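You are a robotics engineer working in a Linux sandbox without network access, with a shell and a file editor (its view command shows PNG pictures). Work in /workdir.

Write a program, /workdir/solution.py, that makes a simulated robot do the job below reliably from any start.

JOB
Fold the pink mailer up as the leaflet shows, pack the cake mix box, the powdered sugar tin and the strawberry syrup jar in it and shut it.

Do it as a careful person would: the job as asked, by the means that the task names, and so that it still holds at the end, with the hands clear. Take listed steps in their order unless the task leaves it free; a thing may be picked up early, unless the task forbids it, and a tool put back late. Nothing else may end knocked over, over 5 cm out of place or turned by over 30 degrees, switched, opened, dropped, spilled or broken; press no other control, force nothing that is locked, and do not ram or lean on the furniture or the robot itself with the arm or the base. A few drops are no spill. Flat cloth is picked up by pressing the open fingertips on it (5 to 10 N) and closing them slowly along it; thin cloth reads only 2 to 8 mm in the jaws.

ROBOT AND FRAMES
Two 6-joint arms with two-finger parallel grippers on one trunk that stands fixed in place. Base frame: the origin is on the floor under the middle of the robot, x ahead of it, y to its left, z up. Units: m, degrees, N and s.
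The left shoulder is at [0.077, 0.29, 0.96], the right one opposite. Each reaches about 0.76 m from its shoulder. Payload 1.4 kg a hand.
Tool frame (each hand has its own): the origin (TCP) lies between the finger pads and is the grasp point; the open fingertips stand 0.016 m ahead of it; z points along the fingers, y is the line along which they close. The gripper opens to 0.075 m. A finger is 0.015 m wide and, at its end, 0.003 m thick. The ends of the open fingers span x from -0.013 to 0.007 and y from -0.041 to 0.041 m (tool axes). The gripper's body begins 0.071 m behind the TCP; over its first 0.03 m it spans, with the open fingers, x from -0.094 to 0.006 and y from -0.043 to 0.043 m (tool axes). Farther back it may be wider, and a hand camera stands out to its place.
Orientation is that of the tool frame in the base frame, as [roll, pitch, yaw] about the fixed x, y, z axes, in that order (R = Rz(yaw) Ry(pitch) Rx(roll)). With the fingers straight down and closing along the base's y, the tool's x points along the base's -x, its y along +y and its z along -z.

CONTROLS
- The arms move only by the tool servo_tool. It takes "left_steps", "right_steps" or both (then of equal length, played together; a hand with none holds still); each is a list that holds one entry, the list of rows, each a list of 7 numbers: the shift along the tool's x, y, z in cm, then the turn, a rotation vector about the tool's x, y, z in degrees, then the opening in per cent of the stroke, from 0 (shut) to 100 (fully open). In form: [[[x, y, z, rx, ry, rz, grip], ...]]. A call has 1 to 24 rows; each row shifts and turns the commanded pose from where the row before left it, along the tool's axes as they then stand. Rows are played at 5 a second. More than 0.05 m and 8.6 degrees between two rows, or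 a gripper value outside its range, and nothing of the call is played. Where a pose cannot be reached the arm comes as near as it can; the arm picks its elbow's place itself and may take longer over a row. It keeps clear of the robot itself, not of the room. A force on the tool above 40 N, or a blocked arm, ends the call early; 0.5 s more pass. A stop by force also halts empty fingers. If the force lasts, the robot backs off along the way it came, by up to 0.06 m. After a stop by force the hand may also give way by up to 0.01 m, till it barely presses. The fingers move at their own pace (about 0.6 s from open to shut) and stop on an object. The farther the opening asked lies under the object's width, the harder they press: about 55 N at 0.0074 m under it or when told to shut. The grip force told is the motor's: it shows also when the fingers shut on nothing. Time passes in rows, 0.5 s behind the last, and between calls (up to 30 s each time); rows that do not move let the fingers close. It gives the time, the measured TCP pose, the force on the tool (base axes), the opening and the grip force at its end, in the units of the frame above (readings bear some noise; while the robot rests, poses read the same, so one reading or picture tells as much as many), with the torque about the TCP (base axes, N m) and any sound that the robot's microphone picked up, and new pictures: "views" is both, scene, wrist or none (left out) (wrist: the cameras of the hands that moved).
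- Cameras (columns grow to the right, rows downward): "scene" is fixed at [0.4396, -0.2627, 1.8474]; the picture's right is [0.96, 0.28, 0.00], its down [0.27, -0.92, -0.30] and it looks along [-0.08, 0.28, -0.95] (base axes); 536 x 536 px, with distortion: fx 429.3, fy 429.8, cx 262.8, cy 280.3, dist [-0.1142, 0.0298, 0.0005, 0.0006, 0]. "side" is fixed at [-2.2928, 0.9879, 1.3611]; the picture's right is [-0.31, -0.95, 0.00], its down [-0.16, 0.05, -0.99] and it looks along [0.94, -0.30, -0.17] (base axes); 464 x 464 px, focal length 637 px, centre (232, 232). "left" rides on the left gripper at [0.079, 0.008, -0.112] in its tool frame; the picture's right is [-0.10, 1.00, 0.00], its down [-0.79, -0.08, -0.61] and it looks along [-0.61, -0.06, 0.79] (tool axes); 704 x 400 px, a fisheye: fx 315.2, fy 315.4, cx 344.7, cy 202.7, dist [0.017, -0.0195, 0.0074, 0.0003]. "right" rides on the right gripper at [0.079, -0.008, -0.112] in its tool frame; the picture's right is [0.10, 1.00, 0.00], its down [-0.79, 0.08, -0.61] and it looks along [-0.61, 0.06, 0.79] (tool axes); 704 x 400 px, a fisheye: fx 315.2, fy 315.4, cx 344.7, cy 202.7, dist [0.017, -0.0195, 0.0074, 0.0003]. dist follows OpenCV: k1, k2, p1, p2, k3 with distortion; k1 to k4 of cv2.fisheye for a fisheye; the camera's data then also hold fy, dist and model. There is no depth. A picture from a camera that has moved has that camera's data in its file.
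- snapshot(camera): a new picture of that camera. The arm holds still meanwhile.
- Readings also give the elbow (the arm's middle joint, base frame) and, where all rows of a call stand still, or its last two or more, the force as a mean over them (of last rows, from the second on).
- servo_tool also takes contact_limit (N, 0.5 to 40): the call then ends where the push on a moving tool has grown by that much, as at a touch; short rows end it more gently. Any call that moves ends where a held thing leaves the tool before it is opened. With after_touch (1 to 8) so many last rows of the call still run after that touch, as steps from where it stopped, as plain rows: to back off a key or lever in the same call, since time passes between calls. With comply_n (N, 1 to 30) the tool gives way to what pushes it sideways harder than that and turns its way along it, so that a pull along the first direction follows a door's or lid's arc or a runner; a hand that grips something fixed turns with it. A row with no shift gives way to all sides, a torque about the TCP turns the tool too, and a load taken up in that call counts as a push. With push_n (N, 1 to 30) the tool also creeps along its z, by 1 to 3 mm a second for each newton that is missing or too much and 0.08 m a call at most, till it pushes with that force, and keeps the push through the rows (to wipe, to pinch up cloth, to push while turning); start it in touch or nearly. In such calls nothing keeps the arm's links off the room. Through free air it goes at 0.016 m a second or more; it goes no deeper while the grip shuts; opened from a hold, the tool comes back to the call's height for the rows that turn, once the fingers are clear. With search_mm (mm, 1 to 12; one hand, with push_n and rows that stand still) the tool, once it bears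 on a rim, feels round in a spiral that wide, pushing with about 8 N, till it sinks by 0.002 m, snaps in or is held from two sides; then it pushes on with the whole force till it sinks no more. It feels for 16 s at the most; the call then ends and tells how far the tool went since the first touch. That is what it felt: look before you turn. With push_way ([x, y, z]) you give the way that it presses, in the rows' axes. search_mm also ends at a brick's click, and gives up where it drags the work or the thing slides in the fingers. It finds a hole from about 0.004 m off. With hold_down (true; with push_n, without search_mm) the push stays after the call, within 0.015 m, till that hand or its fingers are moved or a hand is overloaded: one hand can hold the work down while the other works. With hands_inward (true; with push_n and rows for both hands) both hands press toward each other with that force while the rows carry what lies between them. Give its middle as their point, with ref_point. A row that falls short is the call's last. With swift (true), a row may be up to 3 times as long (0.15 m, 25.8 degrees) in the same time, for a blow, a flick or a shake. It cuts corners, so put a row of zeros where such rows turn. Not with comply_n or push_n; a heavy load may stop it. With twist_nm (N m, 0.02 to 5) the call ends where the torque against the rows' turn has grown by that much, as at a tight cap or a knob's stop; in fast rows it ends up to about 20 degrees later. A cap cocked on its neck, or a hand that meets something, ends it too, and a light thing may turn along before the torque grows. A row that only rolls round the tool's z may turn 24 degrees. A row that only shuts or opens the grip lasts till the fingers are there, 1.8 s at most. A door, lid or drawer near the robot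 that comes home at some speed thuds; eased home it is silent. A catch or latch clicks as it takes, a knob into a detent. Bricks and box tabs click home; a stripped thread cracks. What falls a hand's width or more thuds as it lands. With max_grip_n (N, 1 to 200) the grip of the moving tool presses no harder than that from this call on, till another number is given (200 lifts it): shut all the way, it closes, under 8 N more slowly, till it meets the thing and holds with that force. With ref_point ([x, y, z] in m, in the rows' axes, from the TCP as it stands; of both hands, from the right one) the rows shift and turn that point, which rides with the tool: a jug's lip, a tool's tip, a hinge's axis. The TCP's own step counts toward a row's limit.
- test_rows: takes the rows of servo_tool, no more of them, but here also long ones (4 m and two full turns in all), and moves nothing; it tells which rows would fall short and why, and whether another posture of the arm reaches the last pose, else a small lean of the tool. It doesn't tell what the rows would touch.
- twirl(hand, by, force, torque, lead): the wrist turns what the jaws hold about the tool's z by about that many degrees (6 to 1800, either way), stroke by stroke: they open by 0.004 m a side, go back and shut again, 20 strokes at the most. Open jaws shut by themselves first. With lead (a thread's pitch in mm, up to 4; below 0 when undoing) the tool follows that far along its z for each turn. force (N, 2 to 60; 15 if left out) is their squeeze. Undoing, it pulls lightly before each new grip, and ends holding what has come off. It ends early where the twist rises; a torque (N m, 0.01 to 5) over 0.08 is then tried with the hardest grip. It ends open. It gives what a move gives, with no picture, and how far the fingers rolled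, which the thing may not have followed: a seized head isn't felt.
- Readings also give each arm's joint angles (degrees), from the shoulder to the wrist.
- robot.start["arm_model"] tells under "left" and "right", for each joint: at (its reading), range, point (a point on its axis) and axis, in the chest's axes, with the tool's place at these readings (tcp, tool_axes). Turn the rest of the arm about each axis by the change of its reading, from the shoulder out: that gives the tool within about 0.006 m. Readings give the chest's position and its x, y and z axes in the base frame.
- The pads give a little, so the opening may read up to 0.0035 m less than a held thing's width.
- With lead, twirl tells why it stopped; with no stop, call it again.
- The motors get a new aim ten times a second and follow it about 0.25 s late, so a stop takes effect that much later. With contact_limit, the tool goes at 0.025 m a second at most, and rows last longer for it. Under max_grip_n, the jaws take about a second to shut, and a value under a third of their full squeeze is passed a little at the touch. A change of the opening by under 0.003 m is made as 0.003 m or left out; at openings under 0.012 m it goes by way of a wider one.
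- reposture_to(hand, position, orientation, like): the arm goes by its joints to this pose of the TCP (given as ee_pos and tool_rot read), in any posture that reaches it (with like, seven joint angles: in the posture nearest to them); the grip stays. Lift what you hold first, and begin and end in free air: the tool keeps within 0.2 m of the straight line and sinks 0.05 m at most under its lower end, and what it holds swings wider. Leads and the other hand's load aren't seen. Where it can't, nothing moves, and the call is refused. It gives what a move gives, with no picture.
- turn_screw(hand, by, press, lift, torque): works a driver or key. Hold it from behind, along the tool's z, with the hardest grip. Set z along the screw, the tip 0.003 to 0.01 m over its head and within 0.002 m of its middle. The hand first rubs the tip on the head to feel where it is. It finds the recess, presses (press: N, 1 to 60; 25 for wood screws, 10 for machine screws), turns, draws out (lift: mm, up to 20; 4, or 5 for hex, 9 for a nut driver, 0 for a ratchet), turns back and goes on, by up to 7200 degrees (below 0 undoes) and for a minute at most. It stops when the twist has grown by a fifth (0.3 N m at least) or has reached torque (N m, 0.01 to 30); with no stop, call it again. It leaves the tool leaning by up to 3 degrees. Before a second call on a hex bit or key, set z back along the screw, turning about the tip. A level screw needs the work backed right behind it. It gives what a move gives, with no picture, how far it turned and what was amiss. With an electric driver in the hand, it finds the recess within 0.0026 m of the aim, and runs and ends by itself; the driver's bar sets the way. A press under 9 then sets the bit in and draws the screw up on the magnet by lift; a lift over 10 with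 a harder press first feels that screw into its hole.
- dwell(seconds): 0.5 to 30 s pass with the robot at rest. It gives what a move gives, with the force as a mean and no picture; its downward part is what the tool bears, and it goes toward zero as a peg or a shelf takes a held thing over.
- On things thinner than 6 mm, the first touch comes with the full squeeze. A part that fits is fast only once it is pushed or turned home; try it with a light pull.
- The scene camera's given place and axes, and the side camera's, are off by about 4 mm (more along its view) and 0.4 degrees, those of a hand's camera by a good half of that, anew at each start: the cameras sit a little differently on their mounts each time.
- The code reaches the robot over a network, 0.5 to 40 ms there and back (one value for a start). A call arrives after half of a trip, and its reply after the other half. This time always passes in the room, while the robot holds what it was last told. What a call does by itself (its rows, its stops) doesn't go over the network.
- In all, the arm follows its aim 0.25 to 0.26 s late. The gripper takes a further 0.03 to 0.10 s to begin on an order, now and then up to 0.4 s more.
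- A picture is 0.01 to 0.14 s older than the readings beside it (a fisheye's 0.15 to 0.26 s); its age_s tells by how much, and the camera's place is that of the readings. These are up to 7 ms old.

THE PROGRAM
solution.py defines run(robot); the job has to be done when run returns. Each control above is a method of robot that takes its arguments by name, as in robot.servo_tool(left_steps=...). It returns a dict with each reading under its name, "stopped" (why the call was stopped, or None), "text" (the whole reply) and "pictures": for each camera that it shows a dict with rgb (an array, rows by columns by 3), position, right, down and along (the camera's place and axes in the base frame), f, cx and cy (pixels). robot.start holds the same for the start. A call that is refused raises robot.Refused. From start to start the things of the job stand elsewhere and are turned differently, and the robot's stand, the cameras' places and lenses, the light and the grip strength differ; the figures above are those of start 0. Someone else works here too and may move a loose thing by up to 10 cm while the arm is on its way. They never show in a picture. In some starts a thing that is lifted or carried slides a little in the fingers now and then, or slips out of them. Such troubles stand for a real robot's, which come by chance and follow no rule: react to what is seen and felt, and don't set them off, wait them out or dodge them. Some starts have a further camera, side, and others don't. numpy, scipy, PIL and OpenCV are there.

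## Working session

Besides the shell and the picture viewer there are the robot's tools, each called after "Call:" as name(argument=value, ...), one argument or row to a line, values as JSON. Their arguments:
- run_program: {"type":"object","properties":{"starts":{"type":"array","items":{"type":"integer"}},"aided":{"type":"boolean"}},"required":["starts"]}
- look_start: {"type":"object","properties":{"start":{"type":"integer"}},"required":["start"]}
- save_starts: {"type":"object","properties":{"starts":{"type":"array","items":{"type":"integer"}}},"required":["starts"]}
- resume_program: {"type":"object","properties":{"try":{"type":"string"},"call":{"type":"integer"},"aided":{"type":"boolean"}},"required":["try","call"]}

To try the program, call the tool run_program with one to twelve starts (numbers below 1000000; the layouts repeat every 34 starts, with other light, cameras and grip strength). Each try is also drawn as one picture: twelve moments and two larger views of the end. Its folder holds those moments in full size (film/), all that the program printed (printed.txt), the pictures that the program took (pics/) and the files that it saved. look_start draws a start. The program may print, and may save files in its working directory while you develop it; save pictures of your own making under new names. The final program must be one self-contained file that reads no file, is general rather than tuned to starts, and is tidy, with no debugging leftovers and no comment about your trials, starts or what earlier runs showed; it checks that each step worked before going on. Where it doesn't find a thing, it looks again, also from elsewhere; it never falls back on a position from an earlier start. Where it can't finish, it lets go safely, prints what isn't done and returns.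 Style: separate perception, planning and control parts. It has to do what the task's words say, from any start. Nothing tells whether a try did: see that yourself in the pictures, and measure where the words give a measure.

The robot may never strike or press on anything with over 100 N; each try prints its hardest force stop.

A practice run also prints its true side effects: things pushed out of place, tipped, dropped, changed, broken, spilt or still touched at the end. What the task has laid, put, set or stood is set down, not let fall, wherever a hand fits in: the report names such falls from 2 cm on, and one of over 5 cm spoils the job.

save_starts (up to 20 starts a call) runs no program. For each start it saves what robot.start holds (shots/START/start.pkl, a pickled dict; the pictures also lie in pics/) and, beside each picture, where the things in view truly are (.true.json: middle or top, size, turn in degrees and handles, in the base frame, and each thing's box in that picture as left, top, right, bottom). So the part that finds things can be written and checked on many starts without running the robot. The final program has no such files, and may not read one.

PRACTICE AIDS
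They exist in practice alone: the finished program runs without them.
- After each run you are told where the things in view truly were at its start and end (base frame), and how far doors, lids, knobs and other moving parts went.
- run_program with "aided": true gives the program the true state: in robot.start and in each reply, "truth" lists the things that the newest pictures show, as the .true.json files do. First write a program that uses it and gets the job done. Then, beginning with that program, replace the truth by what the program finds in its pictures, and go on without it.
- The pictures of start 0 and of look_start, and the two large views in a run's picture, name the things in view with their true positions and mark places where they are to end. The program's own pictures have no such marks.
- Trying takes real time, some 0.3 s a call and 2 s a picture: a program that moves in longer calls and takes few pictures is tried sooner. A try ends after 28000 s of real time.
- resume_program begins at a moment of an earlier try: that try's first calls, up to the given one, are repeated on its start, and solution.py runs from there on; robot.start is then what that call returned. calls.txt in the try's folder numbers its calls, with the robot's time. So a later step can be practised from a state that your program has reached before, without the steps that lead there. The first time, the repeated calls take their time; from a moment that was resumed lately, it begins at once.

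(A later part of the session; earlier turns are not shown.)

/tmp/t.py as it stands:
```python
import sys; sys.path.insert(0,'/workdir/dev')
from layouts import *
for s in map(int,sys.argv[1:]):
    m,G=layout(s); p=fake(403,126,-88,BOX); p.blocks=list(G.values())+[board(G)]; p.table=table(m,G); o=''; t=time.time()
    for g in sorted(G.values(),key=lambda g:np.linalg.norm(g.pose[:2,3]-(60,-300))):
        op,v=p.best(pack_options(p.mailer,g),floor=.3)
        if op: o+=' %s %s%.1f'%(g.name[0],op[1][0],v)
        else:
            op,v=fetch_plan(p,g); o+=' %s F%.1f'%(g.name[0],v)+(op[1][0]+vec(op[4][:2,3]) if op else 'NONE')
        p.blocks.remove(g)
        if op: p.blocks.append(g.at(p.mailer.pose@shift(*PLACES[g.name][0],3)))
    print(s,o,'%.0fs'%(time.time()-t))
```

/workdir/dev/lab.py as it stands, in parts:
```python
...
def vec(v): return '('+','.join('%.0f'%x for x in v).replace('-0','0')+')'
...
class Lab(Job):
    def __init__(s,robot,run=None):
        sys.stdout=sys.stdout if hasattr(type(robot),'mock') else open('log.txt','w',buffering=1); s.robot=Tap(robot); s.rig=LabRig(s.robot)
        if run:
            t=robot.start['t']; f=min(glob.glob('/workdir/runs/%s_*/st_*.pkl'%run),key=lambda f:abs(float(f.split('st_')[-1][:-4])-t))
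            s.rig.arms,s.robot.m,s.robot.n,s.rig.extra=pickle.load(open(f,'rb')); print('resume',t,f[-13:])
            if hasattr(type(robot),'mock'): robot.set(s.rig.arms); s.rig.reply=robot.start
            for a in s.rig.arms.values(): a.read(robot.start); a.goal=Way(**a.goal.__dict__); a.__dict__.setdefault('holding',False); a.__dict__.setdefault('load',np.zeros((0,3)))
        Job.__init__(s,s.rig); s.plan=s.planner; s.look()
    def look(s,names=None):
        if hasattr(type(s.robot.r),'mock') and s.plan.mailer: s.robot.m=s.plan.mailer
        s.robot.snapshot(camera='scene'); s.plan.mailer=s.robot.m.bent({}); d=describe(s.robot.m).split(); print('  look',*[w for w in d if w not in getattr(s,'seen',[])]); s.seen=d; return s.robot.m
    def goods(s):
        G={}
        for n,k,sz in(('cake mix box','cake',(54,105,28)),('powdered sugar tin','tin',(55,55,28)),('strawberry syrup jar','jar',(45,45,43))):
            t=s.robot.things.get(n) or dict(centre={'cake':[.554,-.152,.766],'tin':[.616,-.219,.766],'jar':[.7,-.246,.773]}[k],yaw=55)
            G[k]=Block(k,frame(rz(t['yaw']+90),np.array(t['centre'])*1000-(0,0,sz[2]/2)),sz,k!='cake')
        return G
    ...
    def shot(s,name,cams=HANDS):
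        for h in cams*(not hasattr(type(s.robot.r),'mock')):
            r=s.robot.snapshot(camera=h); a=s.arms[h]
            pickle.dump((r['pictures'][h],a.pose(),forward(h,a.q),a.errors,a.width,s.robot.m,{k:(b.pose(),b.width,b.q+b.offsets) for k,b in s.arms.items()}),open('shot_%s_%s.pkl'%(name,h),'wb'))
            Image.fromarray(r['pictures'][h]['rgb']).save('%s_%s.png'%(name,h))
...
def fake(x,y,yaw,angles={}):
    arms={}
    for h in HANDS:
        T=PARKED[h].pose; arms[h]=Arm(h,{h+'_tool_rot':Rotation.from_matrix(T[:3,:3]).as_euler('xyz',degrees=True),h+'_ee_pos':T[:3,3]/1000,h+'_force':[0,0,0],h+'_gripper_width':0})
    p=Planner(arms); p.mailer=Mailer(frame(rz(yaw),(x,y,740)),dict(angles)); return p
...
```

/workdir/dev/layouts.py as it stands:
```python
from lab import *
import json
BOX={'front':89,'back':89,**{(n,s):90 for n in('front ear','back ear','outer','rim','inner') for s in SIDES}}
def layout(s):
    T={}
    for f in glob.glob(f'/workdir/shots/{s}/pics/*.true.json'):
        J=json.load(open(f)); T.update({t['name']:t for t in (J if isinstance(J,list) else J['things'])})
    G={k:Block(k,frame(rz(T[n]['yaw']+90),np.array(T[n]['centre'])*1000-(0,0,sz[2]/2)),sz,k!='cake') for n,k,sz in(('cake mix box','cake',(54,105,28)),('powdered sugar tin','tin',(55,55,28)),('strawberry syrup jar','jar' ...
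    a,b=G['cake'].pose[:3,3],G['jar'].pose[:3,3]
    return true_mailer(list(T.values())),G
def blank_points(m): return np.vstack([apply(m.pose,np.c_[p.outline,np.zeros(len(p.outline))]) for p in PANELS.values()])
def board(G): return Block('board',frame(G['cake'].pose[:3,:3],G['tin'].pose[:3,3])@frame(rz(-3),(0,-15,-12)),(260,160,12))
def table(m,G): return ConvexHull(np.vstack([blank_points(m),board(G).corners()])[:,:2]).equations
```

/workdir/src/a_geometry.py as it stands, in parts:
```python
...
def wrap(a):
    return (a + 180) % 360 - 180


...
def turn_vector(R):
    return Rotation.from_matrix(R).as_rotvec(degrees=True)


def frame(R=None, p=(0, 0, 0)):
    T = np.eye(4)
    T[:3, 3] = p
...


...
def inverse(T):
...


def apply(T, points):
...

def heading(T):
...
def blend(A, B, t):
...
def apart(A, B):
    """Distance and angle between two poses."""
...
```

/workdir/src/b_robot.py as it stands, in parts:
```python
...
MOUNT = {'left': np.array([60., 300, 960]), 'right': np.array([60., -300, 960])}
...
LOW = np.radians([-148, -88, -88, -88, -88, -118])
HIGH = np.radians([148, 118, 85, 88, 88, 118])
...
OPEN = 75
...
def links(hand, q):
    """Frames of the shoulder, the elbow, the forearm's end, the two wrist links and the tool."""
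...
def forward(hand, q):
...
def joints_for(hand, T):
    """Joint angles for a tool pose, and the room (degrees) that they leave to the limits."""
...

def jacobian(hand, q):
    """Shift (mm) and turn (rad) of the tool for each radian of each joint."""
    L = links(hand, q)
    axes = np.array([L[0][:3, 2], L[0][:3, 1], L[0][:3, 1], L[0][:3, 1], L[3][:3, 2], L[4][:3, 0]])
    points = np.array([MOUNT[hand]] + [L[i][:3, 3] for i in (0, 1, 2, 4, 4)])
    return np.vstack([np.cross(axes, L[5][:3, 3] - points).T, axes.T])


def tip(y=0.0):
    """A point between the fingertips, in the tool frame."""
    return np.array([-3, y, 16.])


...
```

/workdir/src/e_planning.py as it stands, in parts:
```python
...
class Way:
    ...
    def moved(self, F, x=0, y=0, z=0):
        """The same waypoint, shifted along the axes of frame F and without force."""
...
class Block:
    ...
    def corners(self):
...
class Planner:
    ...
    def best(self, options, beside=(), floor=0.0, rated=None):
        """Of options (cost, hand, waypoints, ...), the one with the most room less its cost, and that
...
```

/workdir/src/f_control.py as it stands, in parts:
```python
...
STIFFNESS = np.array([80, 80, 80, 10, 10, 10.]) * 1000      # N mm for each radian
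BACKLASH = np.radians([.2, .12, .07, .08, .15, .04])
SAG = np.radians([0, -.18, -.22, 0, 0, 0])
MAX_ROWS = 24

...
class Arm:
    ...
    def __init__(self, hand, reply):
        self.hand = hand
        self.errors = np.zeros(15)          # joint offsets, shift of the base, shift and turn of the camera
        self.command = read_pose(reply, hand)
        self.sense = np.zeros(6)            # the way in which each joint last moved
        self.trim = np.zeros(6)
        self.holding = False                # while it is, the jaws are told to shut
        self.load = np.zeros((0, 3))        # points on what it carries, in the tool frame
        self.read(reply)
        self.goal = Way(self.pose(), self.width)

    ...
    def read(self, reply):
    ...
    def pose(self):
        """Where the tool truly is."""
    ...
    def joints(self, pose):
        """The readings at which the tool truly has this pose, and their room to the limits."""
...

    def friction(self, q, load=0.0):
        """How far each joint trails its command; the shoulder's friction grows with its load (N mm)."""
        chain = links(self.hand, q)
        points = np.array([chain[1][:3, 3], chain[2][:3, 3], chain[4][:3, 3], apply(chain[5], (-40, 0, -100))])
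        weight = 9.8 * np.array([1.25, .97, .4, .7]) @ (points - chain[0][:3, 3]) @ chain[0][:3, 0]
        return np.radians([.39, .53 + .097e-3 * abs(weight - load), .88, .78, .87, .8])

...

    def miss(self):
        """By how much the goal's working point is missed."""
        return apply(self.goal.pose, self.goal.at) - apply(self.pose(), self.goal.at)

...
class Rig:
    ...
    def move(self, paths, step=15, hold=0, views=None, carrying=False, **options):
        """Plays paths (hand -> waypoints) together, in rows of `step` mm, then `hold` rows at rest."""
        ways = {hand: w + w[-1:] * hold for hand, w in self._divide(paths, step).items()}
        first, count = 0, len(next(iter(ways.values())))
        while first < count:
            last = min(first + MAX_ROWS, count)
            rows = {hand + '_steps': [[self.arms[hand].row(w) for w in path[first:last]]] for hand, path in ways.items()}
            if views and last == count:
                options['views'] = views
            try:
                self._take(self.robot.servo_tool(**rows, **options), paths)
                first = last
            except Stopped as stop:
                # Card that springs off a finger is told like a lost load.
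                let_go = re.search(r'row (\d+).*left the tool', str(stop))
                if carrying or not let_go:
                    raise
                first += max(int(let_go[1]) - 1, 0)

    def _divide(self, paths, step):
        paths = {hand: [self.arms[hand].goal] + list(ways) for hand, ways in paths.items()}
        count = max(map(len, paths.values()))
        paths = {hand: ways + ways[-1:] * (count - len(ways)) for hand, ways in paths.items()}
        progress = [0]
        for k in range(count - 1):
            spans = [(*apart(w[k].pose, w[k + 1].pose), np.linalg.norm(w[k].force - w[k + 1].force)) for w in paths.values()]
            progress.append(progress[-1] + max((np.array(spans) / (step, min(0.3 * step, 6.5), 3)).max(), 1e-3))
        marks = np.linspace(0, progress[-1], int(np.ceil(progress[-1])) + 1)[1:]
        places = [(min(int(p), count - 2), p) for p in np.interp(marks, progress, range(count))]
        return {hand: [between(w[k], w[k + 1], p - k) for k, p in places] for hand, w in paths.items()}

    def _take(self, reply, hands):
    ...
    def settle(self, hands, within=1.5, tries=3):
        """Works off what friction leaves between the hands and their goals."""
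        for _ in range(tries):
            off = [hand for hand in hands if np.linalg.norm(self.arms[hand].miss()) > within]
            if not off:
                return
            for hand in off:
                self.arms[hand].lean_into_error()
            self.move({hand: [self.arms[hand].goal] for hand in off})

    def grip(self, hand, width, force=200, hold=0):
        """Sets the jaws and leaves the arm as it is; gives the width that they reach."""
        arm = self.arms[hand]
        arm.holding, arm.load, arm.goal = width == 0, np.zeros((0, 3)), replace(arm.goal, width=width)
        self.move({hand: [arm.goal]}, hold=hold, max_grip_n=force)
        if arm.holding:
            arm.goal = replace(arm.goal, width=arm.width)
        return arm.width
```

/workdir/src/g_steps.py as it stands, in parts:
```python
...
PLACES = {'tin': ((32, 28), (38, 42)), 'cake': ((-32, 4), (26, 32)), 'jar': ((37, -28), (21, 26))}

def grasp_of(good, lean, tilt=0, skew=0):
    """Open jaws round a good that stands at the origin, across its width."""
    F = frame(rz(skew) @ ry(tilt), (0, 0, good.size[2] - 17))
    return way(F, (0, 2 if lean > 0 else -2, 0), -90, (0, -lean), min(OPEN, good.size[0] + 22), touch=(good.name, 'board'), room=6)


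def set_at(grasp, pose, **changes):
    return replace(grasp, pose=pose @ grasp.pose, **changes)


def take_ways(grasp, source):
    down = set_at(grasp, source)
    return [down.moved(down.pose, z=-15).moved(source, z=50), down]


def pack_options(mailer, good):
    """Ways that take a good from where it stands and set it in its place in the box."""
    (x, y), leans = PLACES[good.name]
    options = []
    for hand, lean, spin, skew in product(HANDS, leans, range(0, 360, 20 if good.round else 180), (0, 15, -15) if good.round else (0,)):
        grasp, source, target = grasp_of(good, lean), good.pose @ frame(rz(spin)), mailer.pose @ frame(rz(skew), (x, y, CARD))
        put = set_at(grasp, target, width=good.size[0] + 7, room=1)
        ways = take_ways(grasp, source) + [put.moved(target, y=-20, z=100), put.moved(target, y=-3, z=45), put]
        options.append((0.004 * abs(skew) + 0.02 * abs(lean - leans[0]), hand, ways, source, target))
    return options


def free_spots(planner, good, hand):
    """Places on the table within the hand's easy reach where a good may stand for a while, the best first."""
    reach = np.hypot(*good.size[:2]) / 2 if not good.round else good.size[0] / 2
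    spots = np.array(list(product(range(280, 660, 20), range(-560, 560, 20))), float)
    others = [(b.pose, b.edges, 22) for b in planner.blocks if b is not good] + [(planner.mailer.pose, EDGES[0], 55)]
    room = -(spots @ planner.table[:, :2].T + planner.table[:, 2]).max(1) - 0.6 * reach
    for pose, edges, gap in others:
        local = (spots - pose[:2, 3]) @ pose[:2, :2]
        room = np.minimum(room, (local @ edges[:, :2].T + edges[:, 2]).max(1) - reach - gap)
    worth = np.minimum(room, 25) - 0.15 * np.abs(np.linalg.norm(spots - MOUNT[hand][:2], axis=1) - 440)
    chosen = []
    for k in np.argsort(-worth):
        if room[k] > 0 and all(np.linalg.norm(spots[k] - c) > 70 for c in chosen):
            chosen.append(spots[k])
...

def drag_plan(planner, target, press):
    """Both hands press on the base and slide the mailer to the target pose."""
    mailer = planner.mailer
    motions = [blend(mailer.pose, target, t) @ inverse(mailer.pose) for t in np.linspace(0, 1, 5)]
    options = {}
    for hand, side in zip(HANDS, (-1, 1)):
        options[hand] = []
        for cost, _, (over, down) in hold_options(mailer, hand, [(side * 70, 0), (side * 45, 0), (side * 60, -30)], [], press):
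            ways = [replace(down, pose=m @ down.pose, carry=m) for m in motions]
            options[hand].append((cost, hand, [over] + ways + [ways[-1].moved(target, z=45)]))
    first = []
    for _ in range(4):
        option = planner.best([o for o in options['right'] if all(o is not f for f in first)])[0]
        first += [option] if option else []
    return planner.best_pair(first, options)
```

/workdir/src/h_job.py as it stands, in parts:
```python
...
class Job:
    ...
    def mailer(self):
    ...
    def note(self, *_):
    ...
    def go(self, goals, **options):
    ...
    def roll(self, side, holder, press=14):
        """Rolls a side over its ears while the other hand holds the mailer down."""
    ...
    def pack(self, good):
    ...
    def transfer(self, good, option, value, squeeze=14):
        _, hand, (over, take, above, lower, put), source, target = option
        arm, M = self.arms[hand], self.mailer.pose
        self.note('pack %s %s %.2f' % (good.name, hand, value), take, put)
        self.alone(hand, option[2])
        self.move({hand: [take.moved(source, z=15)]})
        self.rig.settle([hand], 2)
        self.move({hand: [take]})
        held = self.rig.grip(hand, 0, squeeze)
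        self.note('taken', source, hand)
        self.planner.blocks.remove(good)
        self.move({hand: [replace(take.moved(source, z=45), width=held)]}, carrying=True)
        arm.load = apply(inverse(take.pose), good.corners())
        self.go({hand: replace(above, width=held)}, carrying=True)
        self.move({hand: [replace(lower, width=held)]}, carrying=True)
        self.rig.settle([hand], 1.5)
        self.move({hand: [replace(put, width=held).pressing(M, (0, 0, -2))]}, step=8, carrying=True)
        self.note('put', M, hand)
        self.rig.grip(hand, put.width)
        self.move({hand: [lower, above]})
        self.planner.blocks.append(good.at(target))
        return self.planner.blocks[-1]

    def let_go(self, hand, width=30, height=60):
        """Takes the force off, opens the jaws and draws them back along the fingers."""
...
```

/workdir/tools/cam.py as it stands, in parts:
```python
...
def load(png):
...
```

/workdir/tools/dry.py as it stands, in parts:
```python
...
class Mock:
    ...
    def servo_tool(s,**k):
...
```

```bash
cd /workdir
python3 - <<'E'
p='src/g_steps.py'; s=open(p).read()
a=s.index("def grasp_of("); b=s.index("def drag_plan(")
s=s[:a]+'''def grasp_of(good, lean, tilt=0, skew=0):
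    """Open jaws round a good that stands at the origin, across its width."""
    F = frame(rz(skew) @ ry(tilt), (0, 0, good.size[2] - np.interp(lean, [45, 60], [17, 13])))
    return way(F, (0, 2 + lean / 20, 0), -90, (0, -lean), min(OPEN, good.size[0] + 22), touch=(good.name, 'board'), room=6)


def set_at(grasp, pose, **changes):
    return replace(grasp, pose=pose @ grasp.pose, **changes)


def take_ways(grasp, source):
    down = set_at(grasp, source)
    return [down.moved(down.pose, z=-15).moved(source, z=50), down]


def pack_options(mailer, good):
    """Ways that take a good from where it stands and set it in its place in the box."""
    (x, y), leans = PLACES[good.name]
    options = []
    for hand, lean, spin, skew in product(HANDS, leans, range(0, 360, 20 if good.round else 180), (0, 15, -15) if good.round else (0,)):
        grasp, source, target = grasp_of(good, lean), good.pose @ frame(rz(spin)), mailer.pose @ frame(rz(skew), (x, y, CARD))
        put = set_at(grasp, target, width=good.size[0] + 7, room=1, touch=tuple(PLACES))
        ways = take_ways(grasp, source) + [put.moved(target, y=-20, z=100), put.moved(target, y=-3, z=45), put]
        options.append((0.004 * abs(skew) + 0.02 * abs(lean - leans[0]), hand, ways, source, target))
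    return options


def outside(points, edges):
    """How far points lie outside of an outline that is given by its lines."""
    return (points[..., :2] @ edges[:, :2].T + edges[:, 2]).max(-1)


def free_spots(planner, good, hand):
    """Poses on the table or the board, within the hand's easy reach, where a good may stand for a while."""
    board = next(b for b in planner.blocks if b.name == 'board')
    spots = np.array(list(product(range(280, 700, 20), range(-560, 560, 20), [TABLE])), float)
    radial = np.degrees(np.arctan2(*(spots - MOUNT[hand]).T[1::-1]))
    rim = np.vstack([good.outline, (good.outline + np.roll(good.outline, 1, 0)) / 2])
    poses, worth = [], []
    for spin in (0,) if good.round else (0, 30, -30, 60, -60):
        turns = np.array([rz(a - 90 + spin) for a in radial])
        feet = spots[:, None] + (turns[:, :, :2] @ rim.T).transpose(0, 2, 1)
        on_board = -outside(apply(inverse(board.pose), spots), board.edges) - 35
        room = np.minimum(outside(apply(inverse(board.pose), feet), board.edges).min(1) - 12, -outside(spots, planner.table) - 25)
        room = np.minimum(np.maximum(room, on_board), outside(apply(inverse(planner.mailer.pose), feet), EDGES[0]).min(1) - 40)
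        for b in planner.blocks:
            if b is not good and b is not board:
                room = np.minimum(room, outside(apply(inverse(b.pose), feet), b.edges).min(1) - 15)
        for k in np.flatnonzero(room > 0):
            poses.append(frame(turns[k], spots[k] + (0, 0, board.size[2] * (on_board[k] > 0))))
            worth.append(min(room[k], 25) - 0.15 * abs(np.linalg.norm(spots[k, :2] - MOUNT[hand][:2]) - 440) - 0.2 * abs(spin))
    chosen = []
    for k in np.argsort(worth)[::-1]:
        if len(chosen) < 10 and all(max(np.divide(apart(poses[k], c), (45, 20))) > 1 for c in chosen):
            chosen.append(poses[k])
    return chosen


def fetch_plan(planner, good):
    """Ways that take a far good in whatever grasp reaches it, and set it down where it can be taken anew."""
    slants = [(0, 0)] if good.round else list(product((0, 8, -8, 15, -15, 20, -20), (0, 10, -10, 18, -18, 25, -25)))
    takes = {hand: [] for hand in HANDS}
    for hand, lean, spin, (tilt, skew) in product(HANDS, (0, 15, 30, 42, 50, 55, 60, 64), range(0, 360, 10 if good.round else 180), slants):
        grasp, source = grasp_of(good, lean, tilt, skew), good.pose @ frame(rz(spin))
        takes[hand].append((0.003 * lean + 0.025 * np.hypot(tilt, skew), hand, take_ways(grasp, source), source, grasp))
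    for taken, value in sorted((planner.best(options, floor=-0.8) for options in takes.values()), key=lambda r: -r[1]):
        if not taken:
            break
        _, hand, ways, source, grasp = taken
        for spot in free_spots(planner, good, hand):
            options = []
            for spin in range(0, 360, 20 if good.round else 180):
                target = spot @ frame(rz(spin))
                over, put = take_ways(replace(grasp, width=min(OPEN, good.size[0] + 14)), target)
                options.append((0, hand, [over, put.moved(target, z=25), put], target))
            option = planner.best(options, floor=0.3)[0]
            if option and planner.best(pack_options(planner.mailer, good.at(spot)), floor=0.4)[0]:
                return (0, hand, ways + option[2], source, option[3]), value
    return None, value


'''+s[b:]
open(p,'w').write(s)
E
cp /tmp/t.py tools/packs.py; export OMP_NUM_THREADS=1 OPENBLAS_NUM_THREADS=1; (python3 /tmp/t.py $(seq 0 16) > /tmp/a.txt &  python3 /tmp/t.py $(seq 17 33) > /tmp/b.txt; wait); paste -d'|' /tmp/a.txt /tmp/b.txt
```

```text
0  j r1.0 c r0.9 t r1.0 0s|17  c F0.9r(460,-120) t F-0.8NONE j F-0.8NONE 2s
1  t r1.0 c r0.9 j r1.0 0s|18  j r1.0 t l1.0 c r0.9 0s
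2  j F0.8r(520,-100) c F0.8r(500,-100) t F0.8r(460,-80) 1s|19  c F0.9r(540,-100) t F0.8r(500,-80) j F-0.8NONE 1s
3  c r0.9 t r1.0 j F0.9r(440,-80) 0s|20  c F0.9r(520,-100) j F0.9r(520,-80) t F0.8r(520,-80) 1s
4  c r0.9 j F0.9r(440,-80) t r1.0 0s|21  c r0.9 t r1.0 j F0.9r(440,-80) 0s
5  t r1.0 c r0.9 j F0.9r(600,-60) 1s|22  t r1.0 c r0.9 j r1.0 0s
6  j r1.0 t r1.0 c F0.4r(560,-140) 1s|23  c F0.9r(500,-100) t r0.9 j F-0.8NONE 1s
7  c r0.9 t r1.0 j F0.9r(540,-180) 1s|24  j r1.0 t r1.0 c F-0.8NONE 1s
8  c r0.9 t r1.0 j F0.8r(440,-80) 0s|25  j r1.0 t r1.0 c F-0.8NONE 1s
9  c F0.4r(440,-80) t F0.8r(440,-60) j F-0.8NONE 2s|26  t r1.0 j r1.0 c r0.9 0s
10  c r0.9 t r1.0 j F0.9r(440,-80) 0s|27  c r0.9 t r1.0 j r1.0 0s
11  c l1.0 t l1.0 j r1.0 0s|28  j r1.0 t r1.0 c F0.4r(580,-80) 1s
12  j r1.0 t l1.0 c r0.9 0s|29  j r1.0 t r1.0 c F0.8r(500,-280) 1s
13  c F0.3l(440,440) t r1.0 j F0.8r(560,-80) 1s|30  j r0.9 t r1.0 c F0.9r(440,-100) 1s
14  j r1.0 t r1.0 c F0.0r(560,-120) 1s|31  j r1.0 t r1.0 c F0.8r(400,-100) 1s
15  j r1.0 t r1.0 c F0.8r(500,-300) 1s|32  c r0.9 t r1.0 j F0.8r(440,-80) 0s
16  c r0.9 t r1.0 j F0.9r(440,-80) 0s|33  j r0.9 t r0.9 c F0.4r(640,-100) 1s
```

```bash
cd /workdir; cat > solution.py <<'E'
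import sys; sys.path.insert(0,'/workdir/dev')
from layouts import *
@guarded
def run(robot):
    j=Lab(robot,'052'); j.let_go('right'); j.look(); G=j.goods(); j.planner.blocks=list(G.values())+[board(G)]; j.planner.table=table(layout(16)[0],G)
    for k in ('cake','tin','jar'):
        j.pack(G[k]); j.look(); g=j.goods()[k]; print(k,apply(inverse(j.mailer.pose),g.pose[:3,3]),wrap(heading(g.pose)-heading(j.mailer.pose)))
    j.shot('a',['right'])
E
python3 tools/dry.py 417.1 | tail -4
```

```text
pack jar right 1.00 [291 150  38] cam-78 lean[  4 -21] || [ 37 -25  29] cam-90 lean[  0 -21]
  look
jar [361.7 285.2  11.5] -126.8476102659946
t 495.40000000000003
```

Call:
resume_program(
  try="052_start16",
  call=251,
  aided=true,
)

```text
start 16: the program ran to its end; ended at 519 s after 74 calls; force stops 0; side effects: none; picture: runs/053_start16/film.png
truly, at the start (base frame, m): pink mailer middle [0.349, 0.125, 0.741], turned -63.0 degrees; cake mix box middle [0.541, -0.138, 0.766], turned 56.0 degrees; pink mailer inside top [0.353, 0.127, 0.743], turned -63.0 degrees; powdered sugar tin middle [0.604, -0.204, 0.766], turned 41.0 degrees; strawberry syrup jar middle [0.688, -0.231, 0.773], turned 53.0 degrees; pink mailer front wall middle [0.258, 0.078, 0.741], turned to 0.0 degrees (shut 90.0, open 0.0); pink mailer left outer wall middle [0.283, 0.254, 0.741], turned to 0.0 degrees (shut 90.0, open 0.0); pink mailer left front ear middle [0.197, 0.199, 0.741], turned to -0.0 degrees (shut 90.0, open 0.0); pink mailer back wall middle [0.441, 0.172, 0.741], turned to -0.0 degrees (shut 90.0, open 0.0); pink mailer right front ear middle [0.321, -0.042, 0.741], turned to -0.0 degrees (shut 90.0, open 0.0); pink mailer right outer wall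 middle [0.416, -0.004, 0.741], turned to 0.0 degrees (shut 90.0, open 0.0); pink mailer left wall top middle [0.265, 0.289, 0.741], turned to 0.0 degrees (shut 90.0, open 0.0); pink mailer left back ear middle [0.378, 0.292, 0.741], turned to 0.0 degrees (shut 90.0, open 0.0); pink mailer right wall top middle [0.434, -0.039, 0.741], turned to 0.0 degrees (shut 90.0, open 0.0); pink mailer right back ear middle [0.502, 0.052, 0.741], turned to 0.0 degrees (shut 90.0, open 0.0); pink mailer left inner wall middle [0.247, 0.324, 0.741], turned to 0.0 degrees (shut 90.0, open 0.0)
truly, at the end (base frame, m): pink mailer middle [0.404, 0.107, 0.741], turned -88.0 degrees; cake mix box middle [0.407, 0.131, 0.757], turned 1.0 degrees; pink mailer inside top [0.408, 0.107, 0.743], turned -88.0 degrees; powdered sugar tin middle [0.423, 0.062, 0.757], turned 102.0 degrees; strawberry syrup jar middle [0.556, -0.184, 0.773], turned 94.0 degrees; pink mailer right wall top middle [0.407, 0.002, 0.815], turned to 90.3 degrees (shut 90.0, open 0.0); pink mailer front wall middle [0.336, 0.105, 0.778], turned to 89.1 degrees (shut 90.0, open 0.0); pink mailer lid middle [0.472, 0.11, 0.879], turned to -0.1 degrees (shut 90.0, open 0.0); pink mailer right inner wall middle [0.407, 0.006, 0.778], turned to 89.1 degrees (shut 90.0, open 0.0); pink mailer right outer wall middle [0.407, -0.001, 0.778], turned to 89.6 degrees (shut 90.0, open 0.0); pink mailer right lid wing middle [0.477, -0.015, 0.88], turned to 0.1 degrees (shut 90.0, open 0.0); pink mailer tuck flap middle [0.474, 0.11, 0.977], turned to 0.0 degrees (shut 90.0, open 0.0); pink mailer back wall middle [0.471, 0.11, 0.778], turned to 89.1 degrees (shut 90.0, open 0.0); pink mailer left wall top middle [0.4, 0.212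, 0.815], turned to 89.1 degrees (shut 90.0, open 0.0); pink mailer left front ear middle [0.363, 0.211, 0.777], turned to 89.6 degrees (shut 90.0, open 0.0); pink mailer left inner wall middle [0.4, 0.209, 0.779], turned to 90.4 degrees (shut 90.0, open 0.0)
truly, parts that move: pink mailer front wall turns from 90 (shut) to 0 (open) degrees: 0 at the start, 0 to 89.1 on the way, 89.1 at the end; pink mailer left outer wall turns from 90 (shut) to 0 (open) degrees: 0 at the start, 0 to 89.7 on the way, 89.6 at the end; pink mailer left front ear turns from 90 (shut) to 0 (open) degrees: -0 at the start, -0 to 89.6 on the way, 89.6 at the end; pink mailer back wall turns from 90 (shut) to 0 (open) degrees: -0 at the start, -0 to 89.1 on the way, 89.1 at the end; pink mailer right front ear turns from 90 (shut) to 0 (open) degrees: -0 at the start, -0 to 89.7 on the way, 89.6 at the end; pink mailer right outer wall turns from 90 (shut) to 0 (open) degrees: 0 at the start, 0 to 90 on the way, 89.6 at the end; pink mailer left wall top turns from 90 (shut) to 0 (open) degrees: 0 at the start, 0 to 90 on the way, 89.1 at the end; pink mailer left back ear turns from 90 (shut) to 0 (open) degrees: 0 at the start, 0 to 89.6 on the way, 89.6 at the end
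```

```bash
/workdir/tools/log
```

```text
resume 417.1 /st_416.8.pkl
  look M(403,106,-88.1) fr=89 l.ou=90 l.frea=90 ba=89 r.frea=90 r.ou=90 l.ri=89 l.baea=90 r.ri=92 r.baea=90 l.in=90 r.in=89
  look r.ri=90
pack cake right 1.00 [260 144  23] cam-37 lean[ 21 -16] || [-32   7  14] cam-90 lean[  0 -26]
431.9 taken  R(-2,0,5) e(-2,-3,-6) F(-1,-1,3) w51.6 | 
444.0 put  R(-24,0,17) e(8,-7,3) F(3,-4,6) w51.6 | 
  look M(403,106,-88.0)
cake [-18.4   3.2   3. ] -179.9552925866983
pack tin right 1.00 [336 203  23] cam-152 lean[-34 -18] || [32 32 14] cam-90 lean[  0 -38]
458.0 taken  R(4,7,3) e(4,3,-8) F(4,-1,1) w54.0 | M(403,106,-88.1)
471.7 put  R(40,25,8) e(8,-7,-6) F(0,-2,4) w54.0 | M(404,108,-88.1)
  look M(404,107,-88.1)
tin [46.  17.9  3. ] -79.93117231592451
pack jar right 0.87 [365 288  37] cam-120 lean[-21 -36] || [292 151  38] cam-78 lean[  8 -41]
487.8 taken  R(1,0,13) e(1,-4,-13) F(1,-3,1) w47.2 | 
495.7 put  R(297,143,29) e(6,-8,-9) F(0,0,1) w44.0 | 
pack jar right 1.00 [292 150  38] cam-78 lean[  4 -21] || [ 37 -25  29] cam-90 lean[  0 -21]
505.3 taken  R(0,-2,21) e(0,-5,-5) F(0,-1,1) w56.0 | 
515.9 put  R(40,-32,20) e(3,-7,-9) F(0,0,1) w0.0 | 
  look M(404,107,-88.0)
jar [296.3 142.4  11.5] -87.95828931295998
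```

```bash
cd /workdir; python3 - <<'E'
import sys; sys.path.insert(0,'/workdir/dev')
from lab import *
np.set_printoptions(precision=2)
for f in sorted(glob.glob('/workdir/runs/053_start16/st_*.pkl')):
    t=float(f.split('st_')[-1][:-4])
    if not(427<t<432.5 or 440<t<445 or 468<t<472 or 484<t<488): continue
    arms,m,n,_=pickle.load(open(f,'rb')); a=arms['right']; qg=a.joints(a.goal.pose)[0]; qc=joints_for('right',a.command)[0]
    print(t,'err',np.degrees(a.q-a.slack-qg),'lag',np.degrees(qc-a.q),'s',''.join('+' if x>.9 else '-' if x<-.9 else 'o' for x in a.sense),'trim',np.degrees(a.trim)[:5],vec(-a.miss()))
print(np.degrees(a.friction(a.q)))
E
```

```text
427.5 err [ 0.5   0.24 -1.39  0.22 -0.25  0.37] lag [-0.89 -2.07  0.2  -1.41  1.12  0.44] s ----++ trim [ 0.    0.    0.   -0.42  0.  ] (5,5,5)
428.2 err [ 0.04  0.18 -0.74  0.22  0.13  0.54] lag [-0.83 -2.21  1.4  -1.41  0.95  0.28] s --+-++ trim [-0.4  -0.19  0.   -0.42  0.2 ] (2,2,2)
429.0 err [-0.01 -0.05  0.17  0.15  0.33  0.35] lag [-0.78 -2.12  1.09 -1.34  0.75 -1.15] s --+-+- trim [-0.4  -0.34  0.59 -0.42  0.2 ] (-2,1,0)
429.8 err [-0.01  0.57  0.01  0.67  0.41  0.12] lag [-0.78  0.87  1.24 -1.84  0.66 -0.92] s -++-+- trim [-0.4   0.    0.59 -0.42  0.2 ] (-5,0,-5)
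431.9 err [-0.18  0.58  0.28  0.01  0.49 -0.17] lag [-0.61  0.92  0.97 -1.21  0.59 -0.63] s -++-+- trim [-0.4   0.    0.59 -0.42  0.2 ] (-4,-1,-6)
440.1 err [ 0.28  0.87 -0.44  1.64  0.53  0.2 ] lag [-0.67  0.79  1.1  -2.42  0.39 -1.  ] s -++-+- trim [0. 0. 0. 0. 0.] (-8,-3,-7)
440.8 err [-0.09  0.87  2.32 -0.77  0.65 -0.04] lag [-0.53 -2.84 -1.17 -0.86 -1.52 -0.76] s --+--- trim [-0.22  0.    0.35 -0.86  0.  ] (-7,-8,-20)
441.5 err [-0.1  -0.08  0.82 -0.48  0.18 -0.27] lag [-0.51 -2.59 -1.92  1.26 -1.57 -0.53] s ---+-- trim [-0.22 -0.69  0.    0.   -0.52] (-1,-2,-3)
442.3 err [-0.13 -0.23 -0.66  0.69  0.02 -0.29] lag [-0.48 -2.44 -1.09  0.47 -1.41 -0.51] s ---+-- trim [-0.22 -0.69 -0.65  0.38 -0.52] (1,0,5)
444.0 err [ 0.12 -1.02  0.97  2.04 -0.1  -0.07] lag [-0.74  3.31  0.16 -2.3  -0.45 -0.73] s -++-o- trim [-0.22  0.    0.    0.   -0.52] (-7,-8,3)
444.9 err [-0.01  0.32  0.97  0.88  0.05 -0.13] lag [-0.6   1.97  0.16 -1.13 -0.57 -0.67] s -++-o- trim [-0.22  0.    0.    0.   -0.52] (-6,-9,-8)
468.5 err [-0.01  0.64 -0.15  0.26  0.76 -0.14] lag [-0.38 -2.44  1.07 -1.9  -1.63 -0.66] s --+--- trim [ 0.    0.    0.26 -0.86  0.  ] (-3,0,-6)
469.2 err [-0.03  0.43 -0.18  0.01  0.05 -0.32] lag [-0.36 -2.74  1.1  -1.86 -1.52 -0.48] s --+--- trim [ 0.   -0.51  0.26 -1.07 -0.61] (0,0,-3)
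470.0 err [-0.05  0.33 -0.19  0.02 -0.01 -0.39] lag [-0.34 -2.99  1.25 -1.87 -1.47 -0.42] s --+--- trim [ 0.   -0.86  0.41 -1.07 -0.61] (0,-1,-2)
471.7 err [ 0.21 -0.07  1.17  0.8  -0.55 -0.31] lag [-0.6   2.15  0.35 -1.69  0.32 -0.49] s -++-o- trim [ 0.    0.    0.41 -1.07 -0.61] (-7,-9,-6)
484.1 err [ 0.17  0.97 -1.39  1.64 -0.03 -0.08] lag [-0.56  0.77  0.2  -2.42  0.9  -0.72] s -+--+- trim [0. 0. 0. 0. 0.] (-3,1,-5)
484.8 err [ 0.12  1.37 -1.21  0.32  0.04 -0.23] lag [-0.65 -3.42  1.87 -1.96  0.83 -0.57] s --+-+- trim [-0.13  0.    0.   -0.86  0.  ] (0,1,-8)
485.5 err [ 0.08  0.06  0.04 -0.32  0.19 -0.32] lag [-0.7  -2.97  1.48 -1.58  0.68 -0.49] s --+-+- trim [-0.23 -0.86  0.86 -1.11  0.  ] (1,1,0)
486.3 err [ 0.03 -0.81  0.52  0.55  0.32 -0.31] lag [-0.65  0.59  1.21 -2.05  0.55 -0.49] s -++-+- trim [-0.23  0.    0.86 -1.11  0.  ] (-2,1,4)
487.8 err [-0.06  0.62  1.12 -0.73  0.81 -0.38] lag [-0.56  1.09  0.42 -1.16  0.16 -0.43] s -++-+- trim [-0.23  0.    0.86 -1.11  0.  ] (-4,1,-13)
[0.39 1.88 0.88 0.78 0.87 0.8 ]
```

```bash
cd /workdir; cat > tools/fric.py <<'E'
import sys; sys.path.insert(0,'/workdir/dev')
from lab import *
np.set_printoptions(precision=2)
def grav(h,q):
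    L=links(h,q); P=np.array([L[1][:3,3],L[2][:3,3],L[4][:3,3],apply(L[5],(-40,0,-100))]); m=np.array([1.25,.97,.4,.7])
    ax=[L[0][:3,2],L[0][:3,1],L[0][:3,1],L[0][:3,1],L[3][:3,2],L[4][:3,0]]; pt=[MOUNT[h]]+[L[i][:3,3] for i in(0,1,2,4,4)]
    return np.array([sum(m[k]*np.cross(P[k]-pt[j],(0,0,-9.8))@ax[j] for k in range([0,0,1,2,3,3][j],4)) for j in range(6)])/1000
D=[]
for r in sorted(glob.glob('/workdir/runs/0*')):
    if int(r.split('/')[-1][:3])<int(sys.argv[1]): continue
    F=sorted(glob.glob(r+'/st_*.pkl'),key=lambda f:float(f.split('st_')[-1][:-4])); prev=None
    for f in F:
        try: arms=pickle.load(open(f,'rb'))[0]
        except Exception: break
        for h,a in arms.items():
            if prev and not a.goal.force.any() and np.abs(a.force).max()<5 and not len(getattr(a,'load',[])):
                D.append(np.r_[np.degrees(a.q-prev[h].q),np.degrees(joints_for(h,a.command)[0]-a.q),a.sense,grav(h,a.q),h=='left'])
        prev=arms
D=np.array(D); print(len(D))
for j in range(6):
    dq,lag,s,g,left=D[:,j],D[:,6+j],D[:,12+j],D[:,18+j],D[:,24]; k=(dq*s>.4)&(np.abs(s)>.99)
    X=np.c_[s,s*np.abs(g),s*0+1,g,left-.5,s*(left-.5)][k]; o=least_squares(lambda p:np.r_[X@p-lag[k],p*.01],np.zeros(6),loss='soft_l1',f_scale=.15)
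    print(j,k.sum(),o.x,'mad %.2f'%np.median(np.abs(o.fun[:-6])),'p90 %.2f'%np.percentile(np.abs(o.fun[:-6]),90),'g',np.percentile(g[k],[5,50,95]))
E
python3 tools/fric.py 24
```

```text
728
0 163 [ 0.4  -0.   -0.02 -0.    0.05  0.14] mad 0.11 p90 0.36 g [0. 0. 0.]
1 248 [ 0.5   0.09  0.27 -0.04  0.11  0.05] mad 0.23 p90 0.65 g [ 4.47  9.58 13.03]
2 272 [ 0.4   0.09 -0.58  0.08  0.03  0.09] mad 0.30 p90 0.94 g [3.45 4.72 5.48]
3 323 [ 0.95  0.7  -0.   -0.08  0.07  0.07] mad 0.39 p90 1.26 g [-0.25  0.31  0.7 ]
4 196 [ 0.71  1.36 -0.01 -0.33  0.06  0.  ] mad 0.20 p90 0.58 g [-0.18  0.01  0.18]
5 183 [ 0.82  5.74 -0.06  2.62 -0.11  0.12] mad 0.21 p90 0.79 g [-0.02  0.    0.02]
```

```bash
cd /workdir; python3 - <<'E'
p='src/f_control.py'; s=open(p).read()
a=s.index("    def friction(self"); b=s.index("    def miss(self")
s=s[:a]+'''    def friction(self, q, torques=0.0):
        """How far each joint trails its command; that grows with the load that it bears."""
        return FRICTION + 0.13 * np.abs(weight_torques(self.hand, q) - torques) / STIFFNESS

    def torques(self, q, w):
        """What the joints must add to press as the waypoint asks and to bear the load."""
        force = w.force + (0, 0, self.weight)
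        return jacobian(self.hand, q + self.offsets).T @ np.r_[force, np.cross(w.pose[:3, :3] @ w.at, w.force)]

    def aim(self, w):
        """The command that leads to a waypoint, led on by the joints' friction and by the force to be applied."""
        q = self.joints(w.pose)[0]
        sense = np.clip(self.sense + (q - self.joints(self.goal.pose)[0]) / np.radians(.15), -1, 1)
        self.trim[sense * self.sense <= 0] = 0
        self.sense, self.goal = sense, w
        torques = self.torques(q, w)
        lead = sense * (self.friction(q, torques) + BACKLASH) + SAG + self.trim + torques / STIFFNESS
        return forward(self.hand, np.clip(q + lead, LOW, HIGH))

    def rows(self, target, count):
        """So many rows that take the command to the target."""
        opening = 0 if self.holding else np.clip(self.goal.width / OPEN * 100, 0, 100)
        poses = [blend(self.command, target, t) for t in np.linspace(0, 1, count + 1)]
        steps = [inverse(a) @ b for a, b in zip(poses, poses[1:])]
        self.command = target
        return [[round(float(v), 5) for v in (*step[:3, 3] / 10, *turn_vector(step[:3, :3]), opening)] for step in steps]

'''+s[b:]
s=s.replace("SAG = np.radians([0, -.18, -.22, 0, 0, 0])\nMAX_ROWS = 24","FRICTION = np.radians([.39, .5, .4, .85, .72, .8])\nSAG = np.radians([0, -.15, -.2, 0, 0, 0])\nMAX_ROWS, ROW = 24, (49, 8.5)")
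s=s.replace("""        self.load = np.zeros((0, 3))        # points on what it carries, in the tool frame
""","""        self.load = np.zeros((0, 3))        # points on what it carries, in the tool frame
        self.weight = 0.0
""")
a=s.index("        first, count = 0, len(next"); b=s.index("    def _divide(")
s=s[:a]+'''        done, count = 0, len(next(iter(ways.values())))
        while done < count:
            rows, served = {hand: [] for hand in ways}, []
            while done < count and len(served) <= MAX_ROWS - 4:
                aims = {hand: self.arms[hand].aim(path[done]) for hand, path in ways.items()}
                parts = int(max(max(np.divide(apart(self.arms[hand].command, aim), ROW)) for hand, aim in aims.items())) + 1
                for hand, aim in aims.items():
                    rows[hand] += self.arms[hand].rows(aim, parts)
                served += [done] * parts
                done += 1
            if views and done == count:
                options['views'] = views
            try:
                self._take(self.robot.servo_tool(**{hand + '_steps': [r] for hand, r in rows.items()}, **options), paths)
            except Stopped as stop:
                # Card that springs off a finger is told like a lost load.
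                let_go = re.search(r'row (\\d+).*left the tool', str(stop))
                if carrying or not let_go:
                    raise
                done = served[np.clip(int(let_go[1]) - 1, 0, len(served) - 1)]

'''+s[b:]
s=s.replace("""            self.move({hand: [self.arms[hand].goal] for hand in off})""","""            self.move({hand: [self.arms[hand].goal] for hand in off}, hold=1)""")
a=s.index("    def grip(self")
s=s[:a]+'''    def grip(self, hand, width, force=200, hold=0):
        """Sets the jaws and leaves the arm as it is; gives the width that they reach."""
        arm = self.arms[hand]
        arm.holding, arm.goal = width == 0, replace(arm.goal, width=width)
        arm.load, arm.weight = np.zeros((0, 3)), 0.0
        self.move({hand: [arm.goal]}, hold=hold, max_grip_n=force)
        for _ in range(3):
            if self.reply[hand + '_grip_force'] > 0.5 * min(force, 40) or abs(arm.width - width) < 2.5:
                break
            self.move({hand: [arm.goal]}, hold=1)
        if arm.holding:
            arm.goal = replace(arm.goal, width=arm.width)
        return arm.width
'''
open(p,'w').write(s)
p='src/b_robot.py'; s=open(p).read()
a=s.index("def jacobian("); b=s.index("def tip(")
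s=s[:a]+'''def joint_axes(hand, chain):
    """The direction of each joint's axis, and a point on it."""
    axes = np.array([chain[0][:3, 2], chain[0][:3, 1], chain[0][:3, 1], chain[0][:3, 1], chain[3][:3, 2], chain[4][:3, 0]])
    return axes, np.array([MOUNT[hand]] + [chain[i][:3, 3] for i in (0, 1, 2, 4, 4)])


def jacobian(hand, q):
    """Shift (mm) and turn (rad) of the tool for each radian of each joint."""
    chain = links(hand, q)
    axes, points = joint_axes(hand, chain)
    return np.vstack([np.cross(axes, chain[5][:3, 3] - points).T, axes.T])


def weight_torques(hand, q):
    """The torque (N mm) of the arm's own weight on each joint."""
    chain = links(hand, q)
    axes, points = joint_axes(hand, chain)
    centres = np.array([chain[1][:3, 3], chain[2][:3, 3], chain[4][:3, 3], apply(chain[5], (-40, 0, -100))])
    borne = 9.8 * np.array([1.25, .97, .4, .7]) * (np.arange(4) >= np.array([0, 0, 1, 2, 3, 3])[:, None])
    levers = borne @ centres - borne.sum(1)[:, None] * points
    return levers[:, 0] * axes[:, 1] - levers[:, 1] * axes[:, 0]


'''+s[b:]
open(p,'w').write(s)
p='src/h_job.py'; s=open(p).read()
a=s.index("        self.move({hand: [take.moved(source, z=15)]})"); b=s.index("        self.planner.blocks.append(good.at(target))")
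s=s[:a]+'''        self.move({hand: [take.moved(source, z=12)]}, hold=1)
        self.rig.settle([hand], 3)
        self.move({hand: [take]}, step=6, hold=1)
        self.rig.settle([hand], 2)
        held = self.rig.grip(hand, 0, squeeze)
        self.note('taken', source, hand)
        self.planner.blocks.remove(good)
        slip = inverse(take.pose) @ arm.pose()
        above, lower, put = (replace(w, pose=w.pose @ slip, width=held) for w in (above, lower, put))
        arm.weight = WEIGHT[good.name]
        self.move({hand: [replace(take.moved(source, z=45), width=held)]}, carrying=True)
        arm.load = apply(inverse(take.pose), good.corners())
        self.go({hand: above}, carrying=True)
        self.move({hand: [lower]}, hold=1, carrying=True)
        self.rig.settle([hand], 2)
        self.move({hand: [put.moved(target, z=5)]}, step=8, hold=1, carrying=True)
        self.rig.settle([hand], 2)
        self.note('low', M, hand)
        self.move({hand: [put.moved(target, z=-1)]}, step=3, hold=1, carrying=True)
        self.note('put', M, hand)
        self.rig.grip(hand, option[2][-1].width)
        self.move({hand: [replace(w, width=arm.goal.width) for w in (lower, above)]})
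'''+s[b:]
open(p,'w').write(s)
p='src/g_steps.py'; s=open(p).read()
s=s.replace("\n\ndef grasp_of(","WEIGHT = {'cake': 1.9, 'tin': 0.8, 'jar': 1.0}       # N\n\n\ndef grasp_of(")
open(p,'w').write(s)
p='dev/lab.py'; s=open(p).read()
s=s.replace("a.__dict__.setdefault('holding',False);","a.__dict__.setdefault('holding',False); a.__dict__.setdefault('weight',0.);")
open(p,'w').write(s)
p='tools/dry.py'; s=open(p).read()
s=s.replace("h+'_force':[0,0,0],","h+'_force':[0,0,0],h+'_grip_force':50,")
open(p,'w').write(s)
E
python3 tools/dry.py 417.1 | tail -2
```

```text
jar [361.7 285.2  11.5] -126.8476102659946
t 502.7000000000001
```

Call:
resume_program(
  try="052_start16",
  call=251,
  aided=true,
)

```text
start 16: the program ran to its end; ended at 549 s after 92 calls; force stops 0; side effects: none; picture: runs/054_start16/film.png
truly, at the start (base frame, m): pink mailer middle [0.349, 0.125, 0.741], turned -63.0 degrees; cake mix box middle [0.541, -0.138, 0.766], turned 56.0 degrees; pink mailer inside top [0.353, 0.127, 0.743], turned -63.0 degrees; powdered sugar tin middle [0.604, -0.204, 0.766], turned 41.0 degrees; strawberry syrup jar middle [0.688, -0.231, 0.773], turned 53.0 degrees; pink mailer front wall middle [0.258, 0.078, 0.741], turned to 0.0 degrees (shut 90.0, open 0.0); pink mailer left outer wall middle [0.283, 0.254, 0.741], turned to 0.0 degrees (shut 90.0, open 0.0); pink mailer left front ear middle [0.197, 0.199, 0.741], turned to -0.0 degrees (shut 90.0, open 0.0); pink mailer back wall middle [0.441, 0.172, 0.741], turned to -0.0 degrees (shut 90.0, open 0.0); pink mailer right front ear middle [0.321, -0.042, 0.741], turned to -0.0 degrees (shut 90.0, open 0.0); pink mailer right outer wall middle [0.416, -0.004, 0.741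], turned to 0.0 degrees (shut 90.0, open 0.0); pink mailer left wall top middle [0.265, 0.289, 0.741], turned to 0.0 degrees (shut 90.0, open 0.0); pink mailer left back ear middle [0.378, 0.292, 0.741], turned to 0.0 degrees (shut 90.0, open 0.0); pink mailer right wall top middle [0.434, -0.039, 0.741], turned to 0.0 degrees (shut 90.0, open 0.0); pink mailer right back ear middle [0.502, 0.052, 0.741], turned to 0.0 degrees (shut 90.0, open 0.0); pink mailer left inner wall middle [0.247, 0.324, 0.741], turned to 0.0 degrees (shut 90.0, open 0.0)
truly, at the end (base frame, m): pink mailer middle [0.403, 0.105, 0.741], turned -88.0 degrees; cake mix box middle [0.409, 0.133, 0.757], turned 2.0 degrees; pink mailer inside top [0.407, 0.106, 0.743], turned -88.0 degrees; powdered sugar tin middle [0.431, 0.064, 0.757], turned 101.0 degrees; strawberry syrup jar middle [0.381, 0.06, 0.764], turned 83.0 degrees; pink mailer right wall top middle [0.406, 0.0, 0.815], turned to 90.3 degrees (shut 90.0, open 0.0); pink mailer front wall middle [0.336, 0.103, 0.778], turned to 89.2 degrees (shut 90.0, open 0.0); pink mailer right front ear middle [0.37, -0.001, 0.777], turned to 89.6 degrees (shut 90.0, open 0.0); pink mailer right inner wall middle [0.406, 0.004, 0.778], turned to 89.1 degrees (shut 90.0, open 0.0); pink mailer lid middle [0.471, 0.108, 0.879], turned to -0.1 degrees (shut 90.0, open 0.0); pink mailer right outer wall middle [0.406, -0.003, 0.778], turned to 89.6 degrees (shut 90.0, open 0.0); pink mailer right lid wing middle [0.476, -0.017, 0.88], turned to 0.1 degrees (shut 90.0, open 0.0); pink mailer tuck flap middle [0.473, 0.108, 0.977], turned to 0.0 degrees (shut 90.0, open 0.0); pink mailer back wall middle [0.469, 0.108, 0.778], turned to 89.2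 degrees (shut 90.0, open 0.0); pink mailer left wall top middle [0.399, 0.211, 0.815], turned to 89.1 degrees (shut 90.0, open 0.0); pink mailer left front ear middle [0.362, 0.209, 0.777], turned to 89.6 degrees (shut 90.0, open 0.0)
truly, parts that move: pink mailer front wall turns from 90 (shut) to 0 (open) degrees: 0 at the start, 0 to 89.2 on the way, 89.2 at the end; pink mailer left outer wall turns from 90 (shut) to 0 (open) degrees: 0 at the start, 0 to 89.6 on the way, 89.6 at the end; pink mailer left front ear turns from 90 (shut) to 0 (open) degrees: -0 at the start, -0 to 89.6 on the way, 89.6 at the end; pink mailer back wall turns from 90 (shut) to 0 (open) degrees: -0 at the start, -0 to 89.2 on the way, 89.2 at the end; pink mailer right front ear turns from 90 (shut) to 0 (open) degrees: -0 at the start, -0 to 89.7 on the way, 89.6 at the end; pink mailer right outer wall turns from 90 (shut) to 0 (open) degrees: 0 at the start, 0 to 90 on the way, 89.6 at the end; pink mailer left wall top turns from 90 (shut) to 0 (open) degrees: 0 at the start, 0 to 89.1 on the way, 89.1 at the end; pink mailer left back ear turns from 90 (shut) to 0 (open) degrees: 0 at the start, 0 to 0 on the way, 0 at the end
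```

```bash
/workdir/tools/log; tail -1 /workdir/runs/054*/calls.txt
```

```text
resume 417.1 /st_416.8.pkl
  look M(403,106,-88.2) fr=89 l.ou=90 l.frea=90 ba=89 r.frea=90 r.ou=90 l.ri=89 l.baea=90 r.ri=92 r.baea=90 l.in=90 r.in=89
  look M(402,106,-87.9) r.ri=90
pack cake right 1.00 [261 144  23] cam-37 lean[ 21 -16] || [-32   7  14] cam-90 lean[  0 -26]
436.5 taken  R(0,3,11) e(0,0,0) F(1,2,0) w51.6 | 
451.1 low  R(-36,8,22) e(-4,1,2) F(-4,1,7) w51.6 | M(403,107,-88.1)
452.3 put  R(-36,8,21) e(-4,1,8) F(-1,-2,8) w51.2 | 
  look M(403,106,-88.2)
cake [-26.8   7.2   3. ] -179.83307224207493
pack tin right 1.00 [335 205  23] cam-152 lean[-33 -18] || [32 32 14] cam-90 lean[  0 -38]
470.6 taken  R(4,4,8) e(4,0,-3) F(-3,0,0) w54.0 | M(403,106,-88.1)
488.4 low  R(37,33,16) e(1,1,-1) F(-1,0,0) w54.0 | M(403,106,-88.2)
489.5 put  R(37,32,13) e(1,0,3) F(0,-1,2) w54.0 | 
  look M(403,105,-88.0)
tin [42.2 27.   3. ] -80.95828931295998
pack jar right 0.87 [363 289  37] cam-120 lean[-21 -36] || [290 152  38] cam-78 lean[  8 -41]
512.1 taken  R(0,4,19) e(0,0,-7) F(0,0,-1) w44.0 | M(403,105,-88.2)
520.0 low  R(290,151,34) e(-1,0,-2) F(0,-1,0) w44.0 | M(403,105,-88.1)
521.1 put  R(290,153,31) e(0,2,1) F(0,-1,0) w44.0 | 
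pack jar right 1.00 [290 151  38] cam-78 lean[  4 -21] || [ 37 -25  29] cam-90 lean[  0 -21]
529.9 taken  R(0,2,22) e(0,-1,-4) F(0,-1,4) w44.0 | 
544.6 low  R(37,-26,31) e(0,0,1) F(-2,2,-2) w44.0 | 
545.7 put  R(38,-25,27) e(1,1,3) F(1,-1,5) w44.0 | 
  look M(403,105,-88.0)
jar [ 44.5 -23.1   2.5] -98.95828931295995
343 549.2 s snapshot
```

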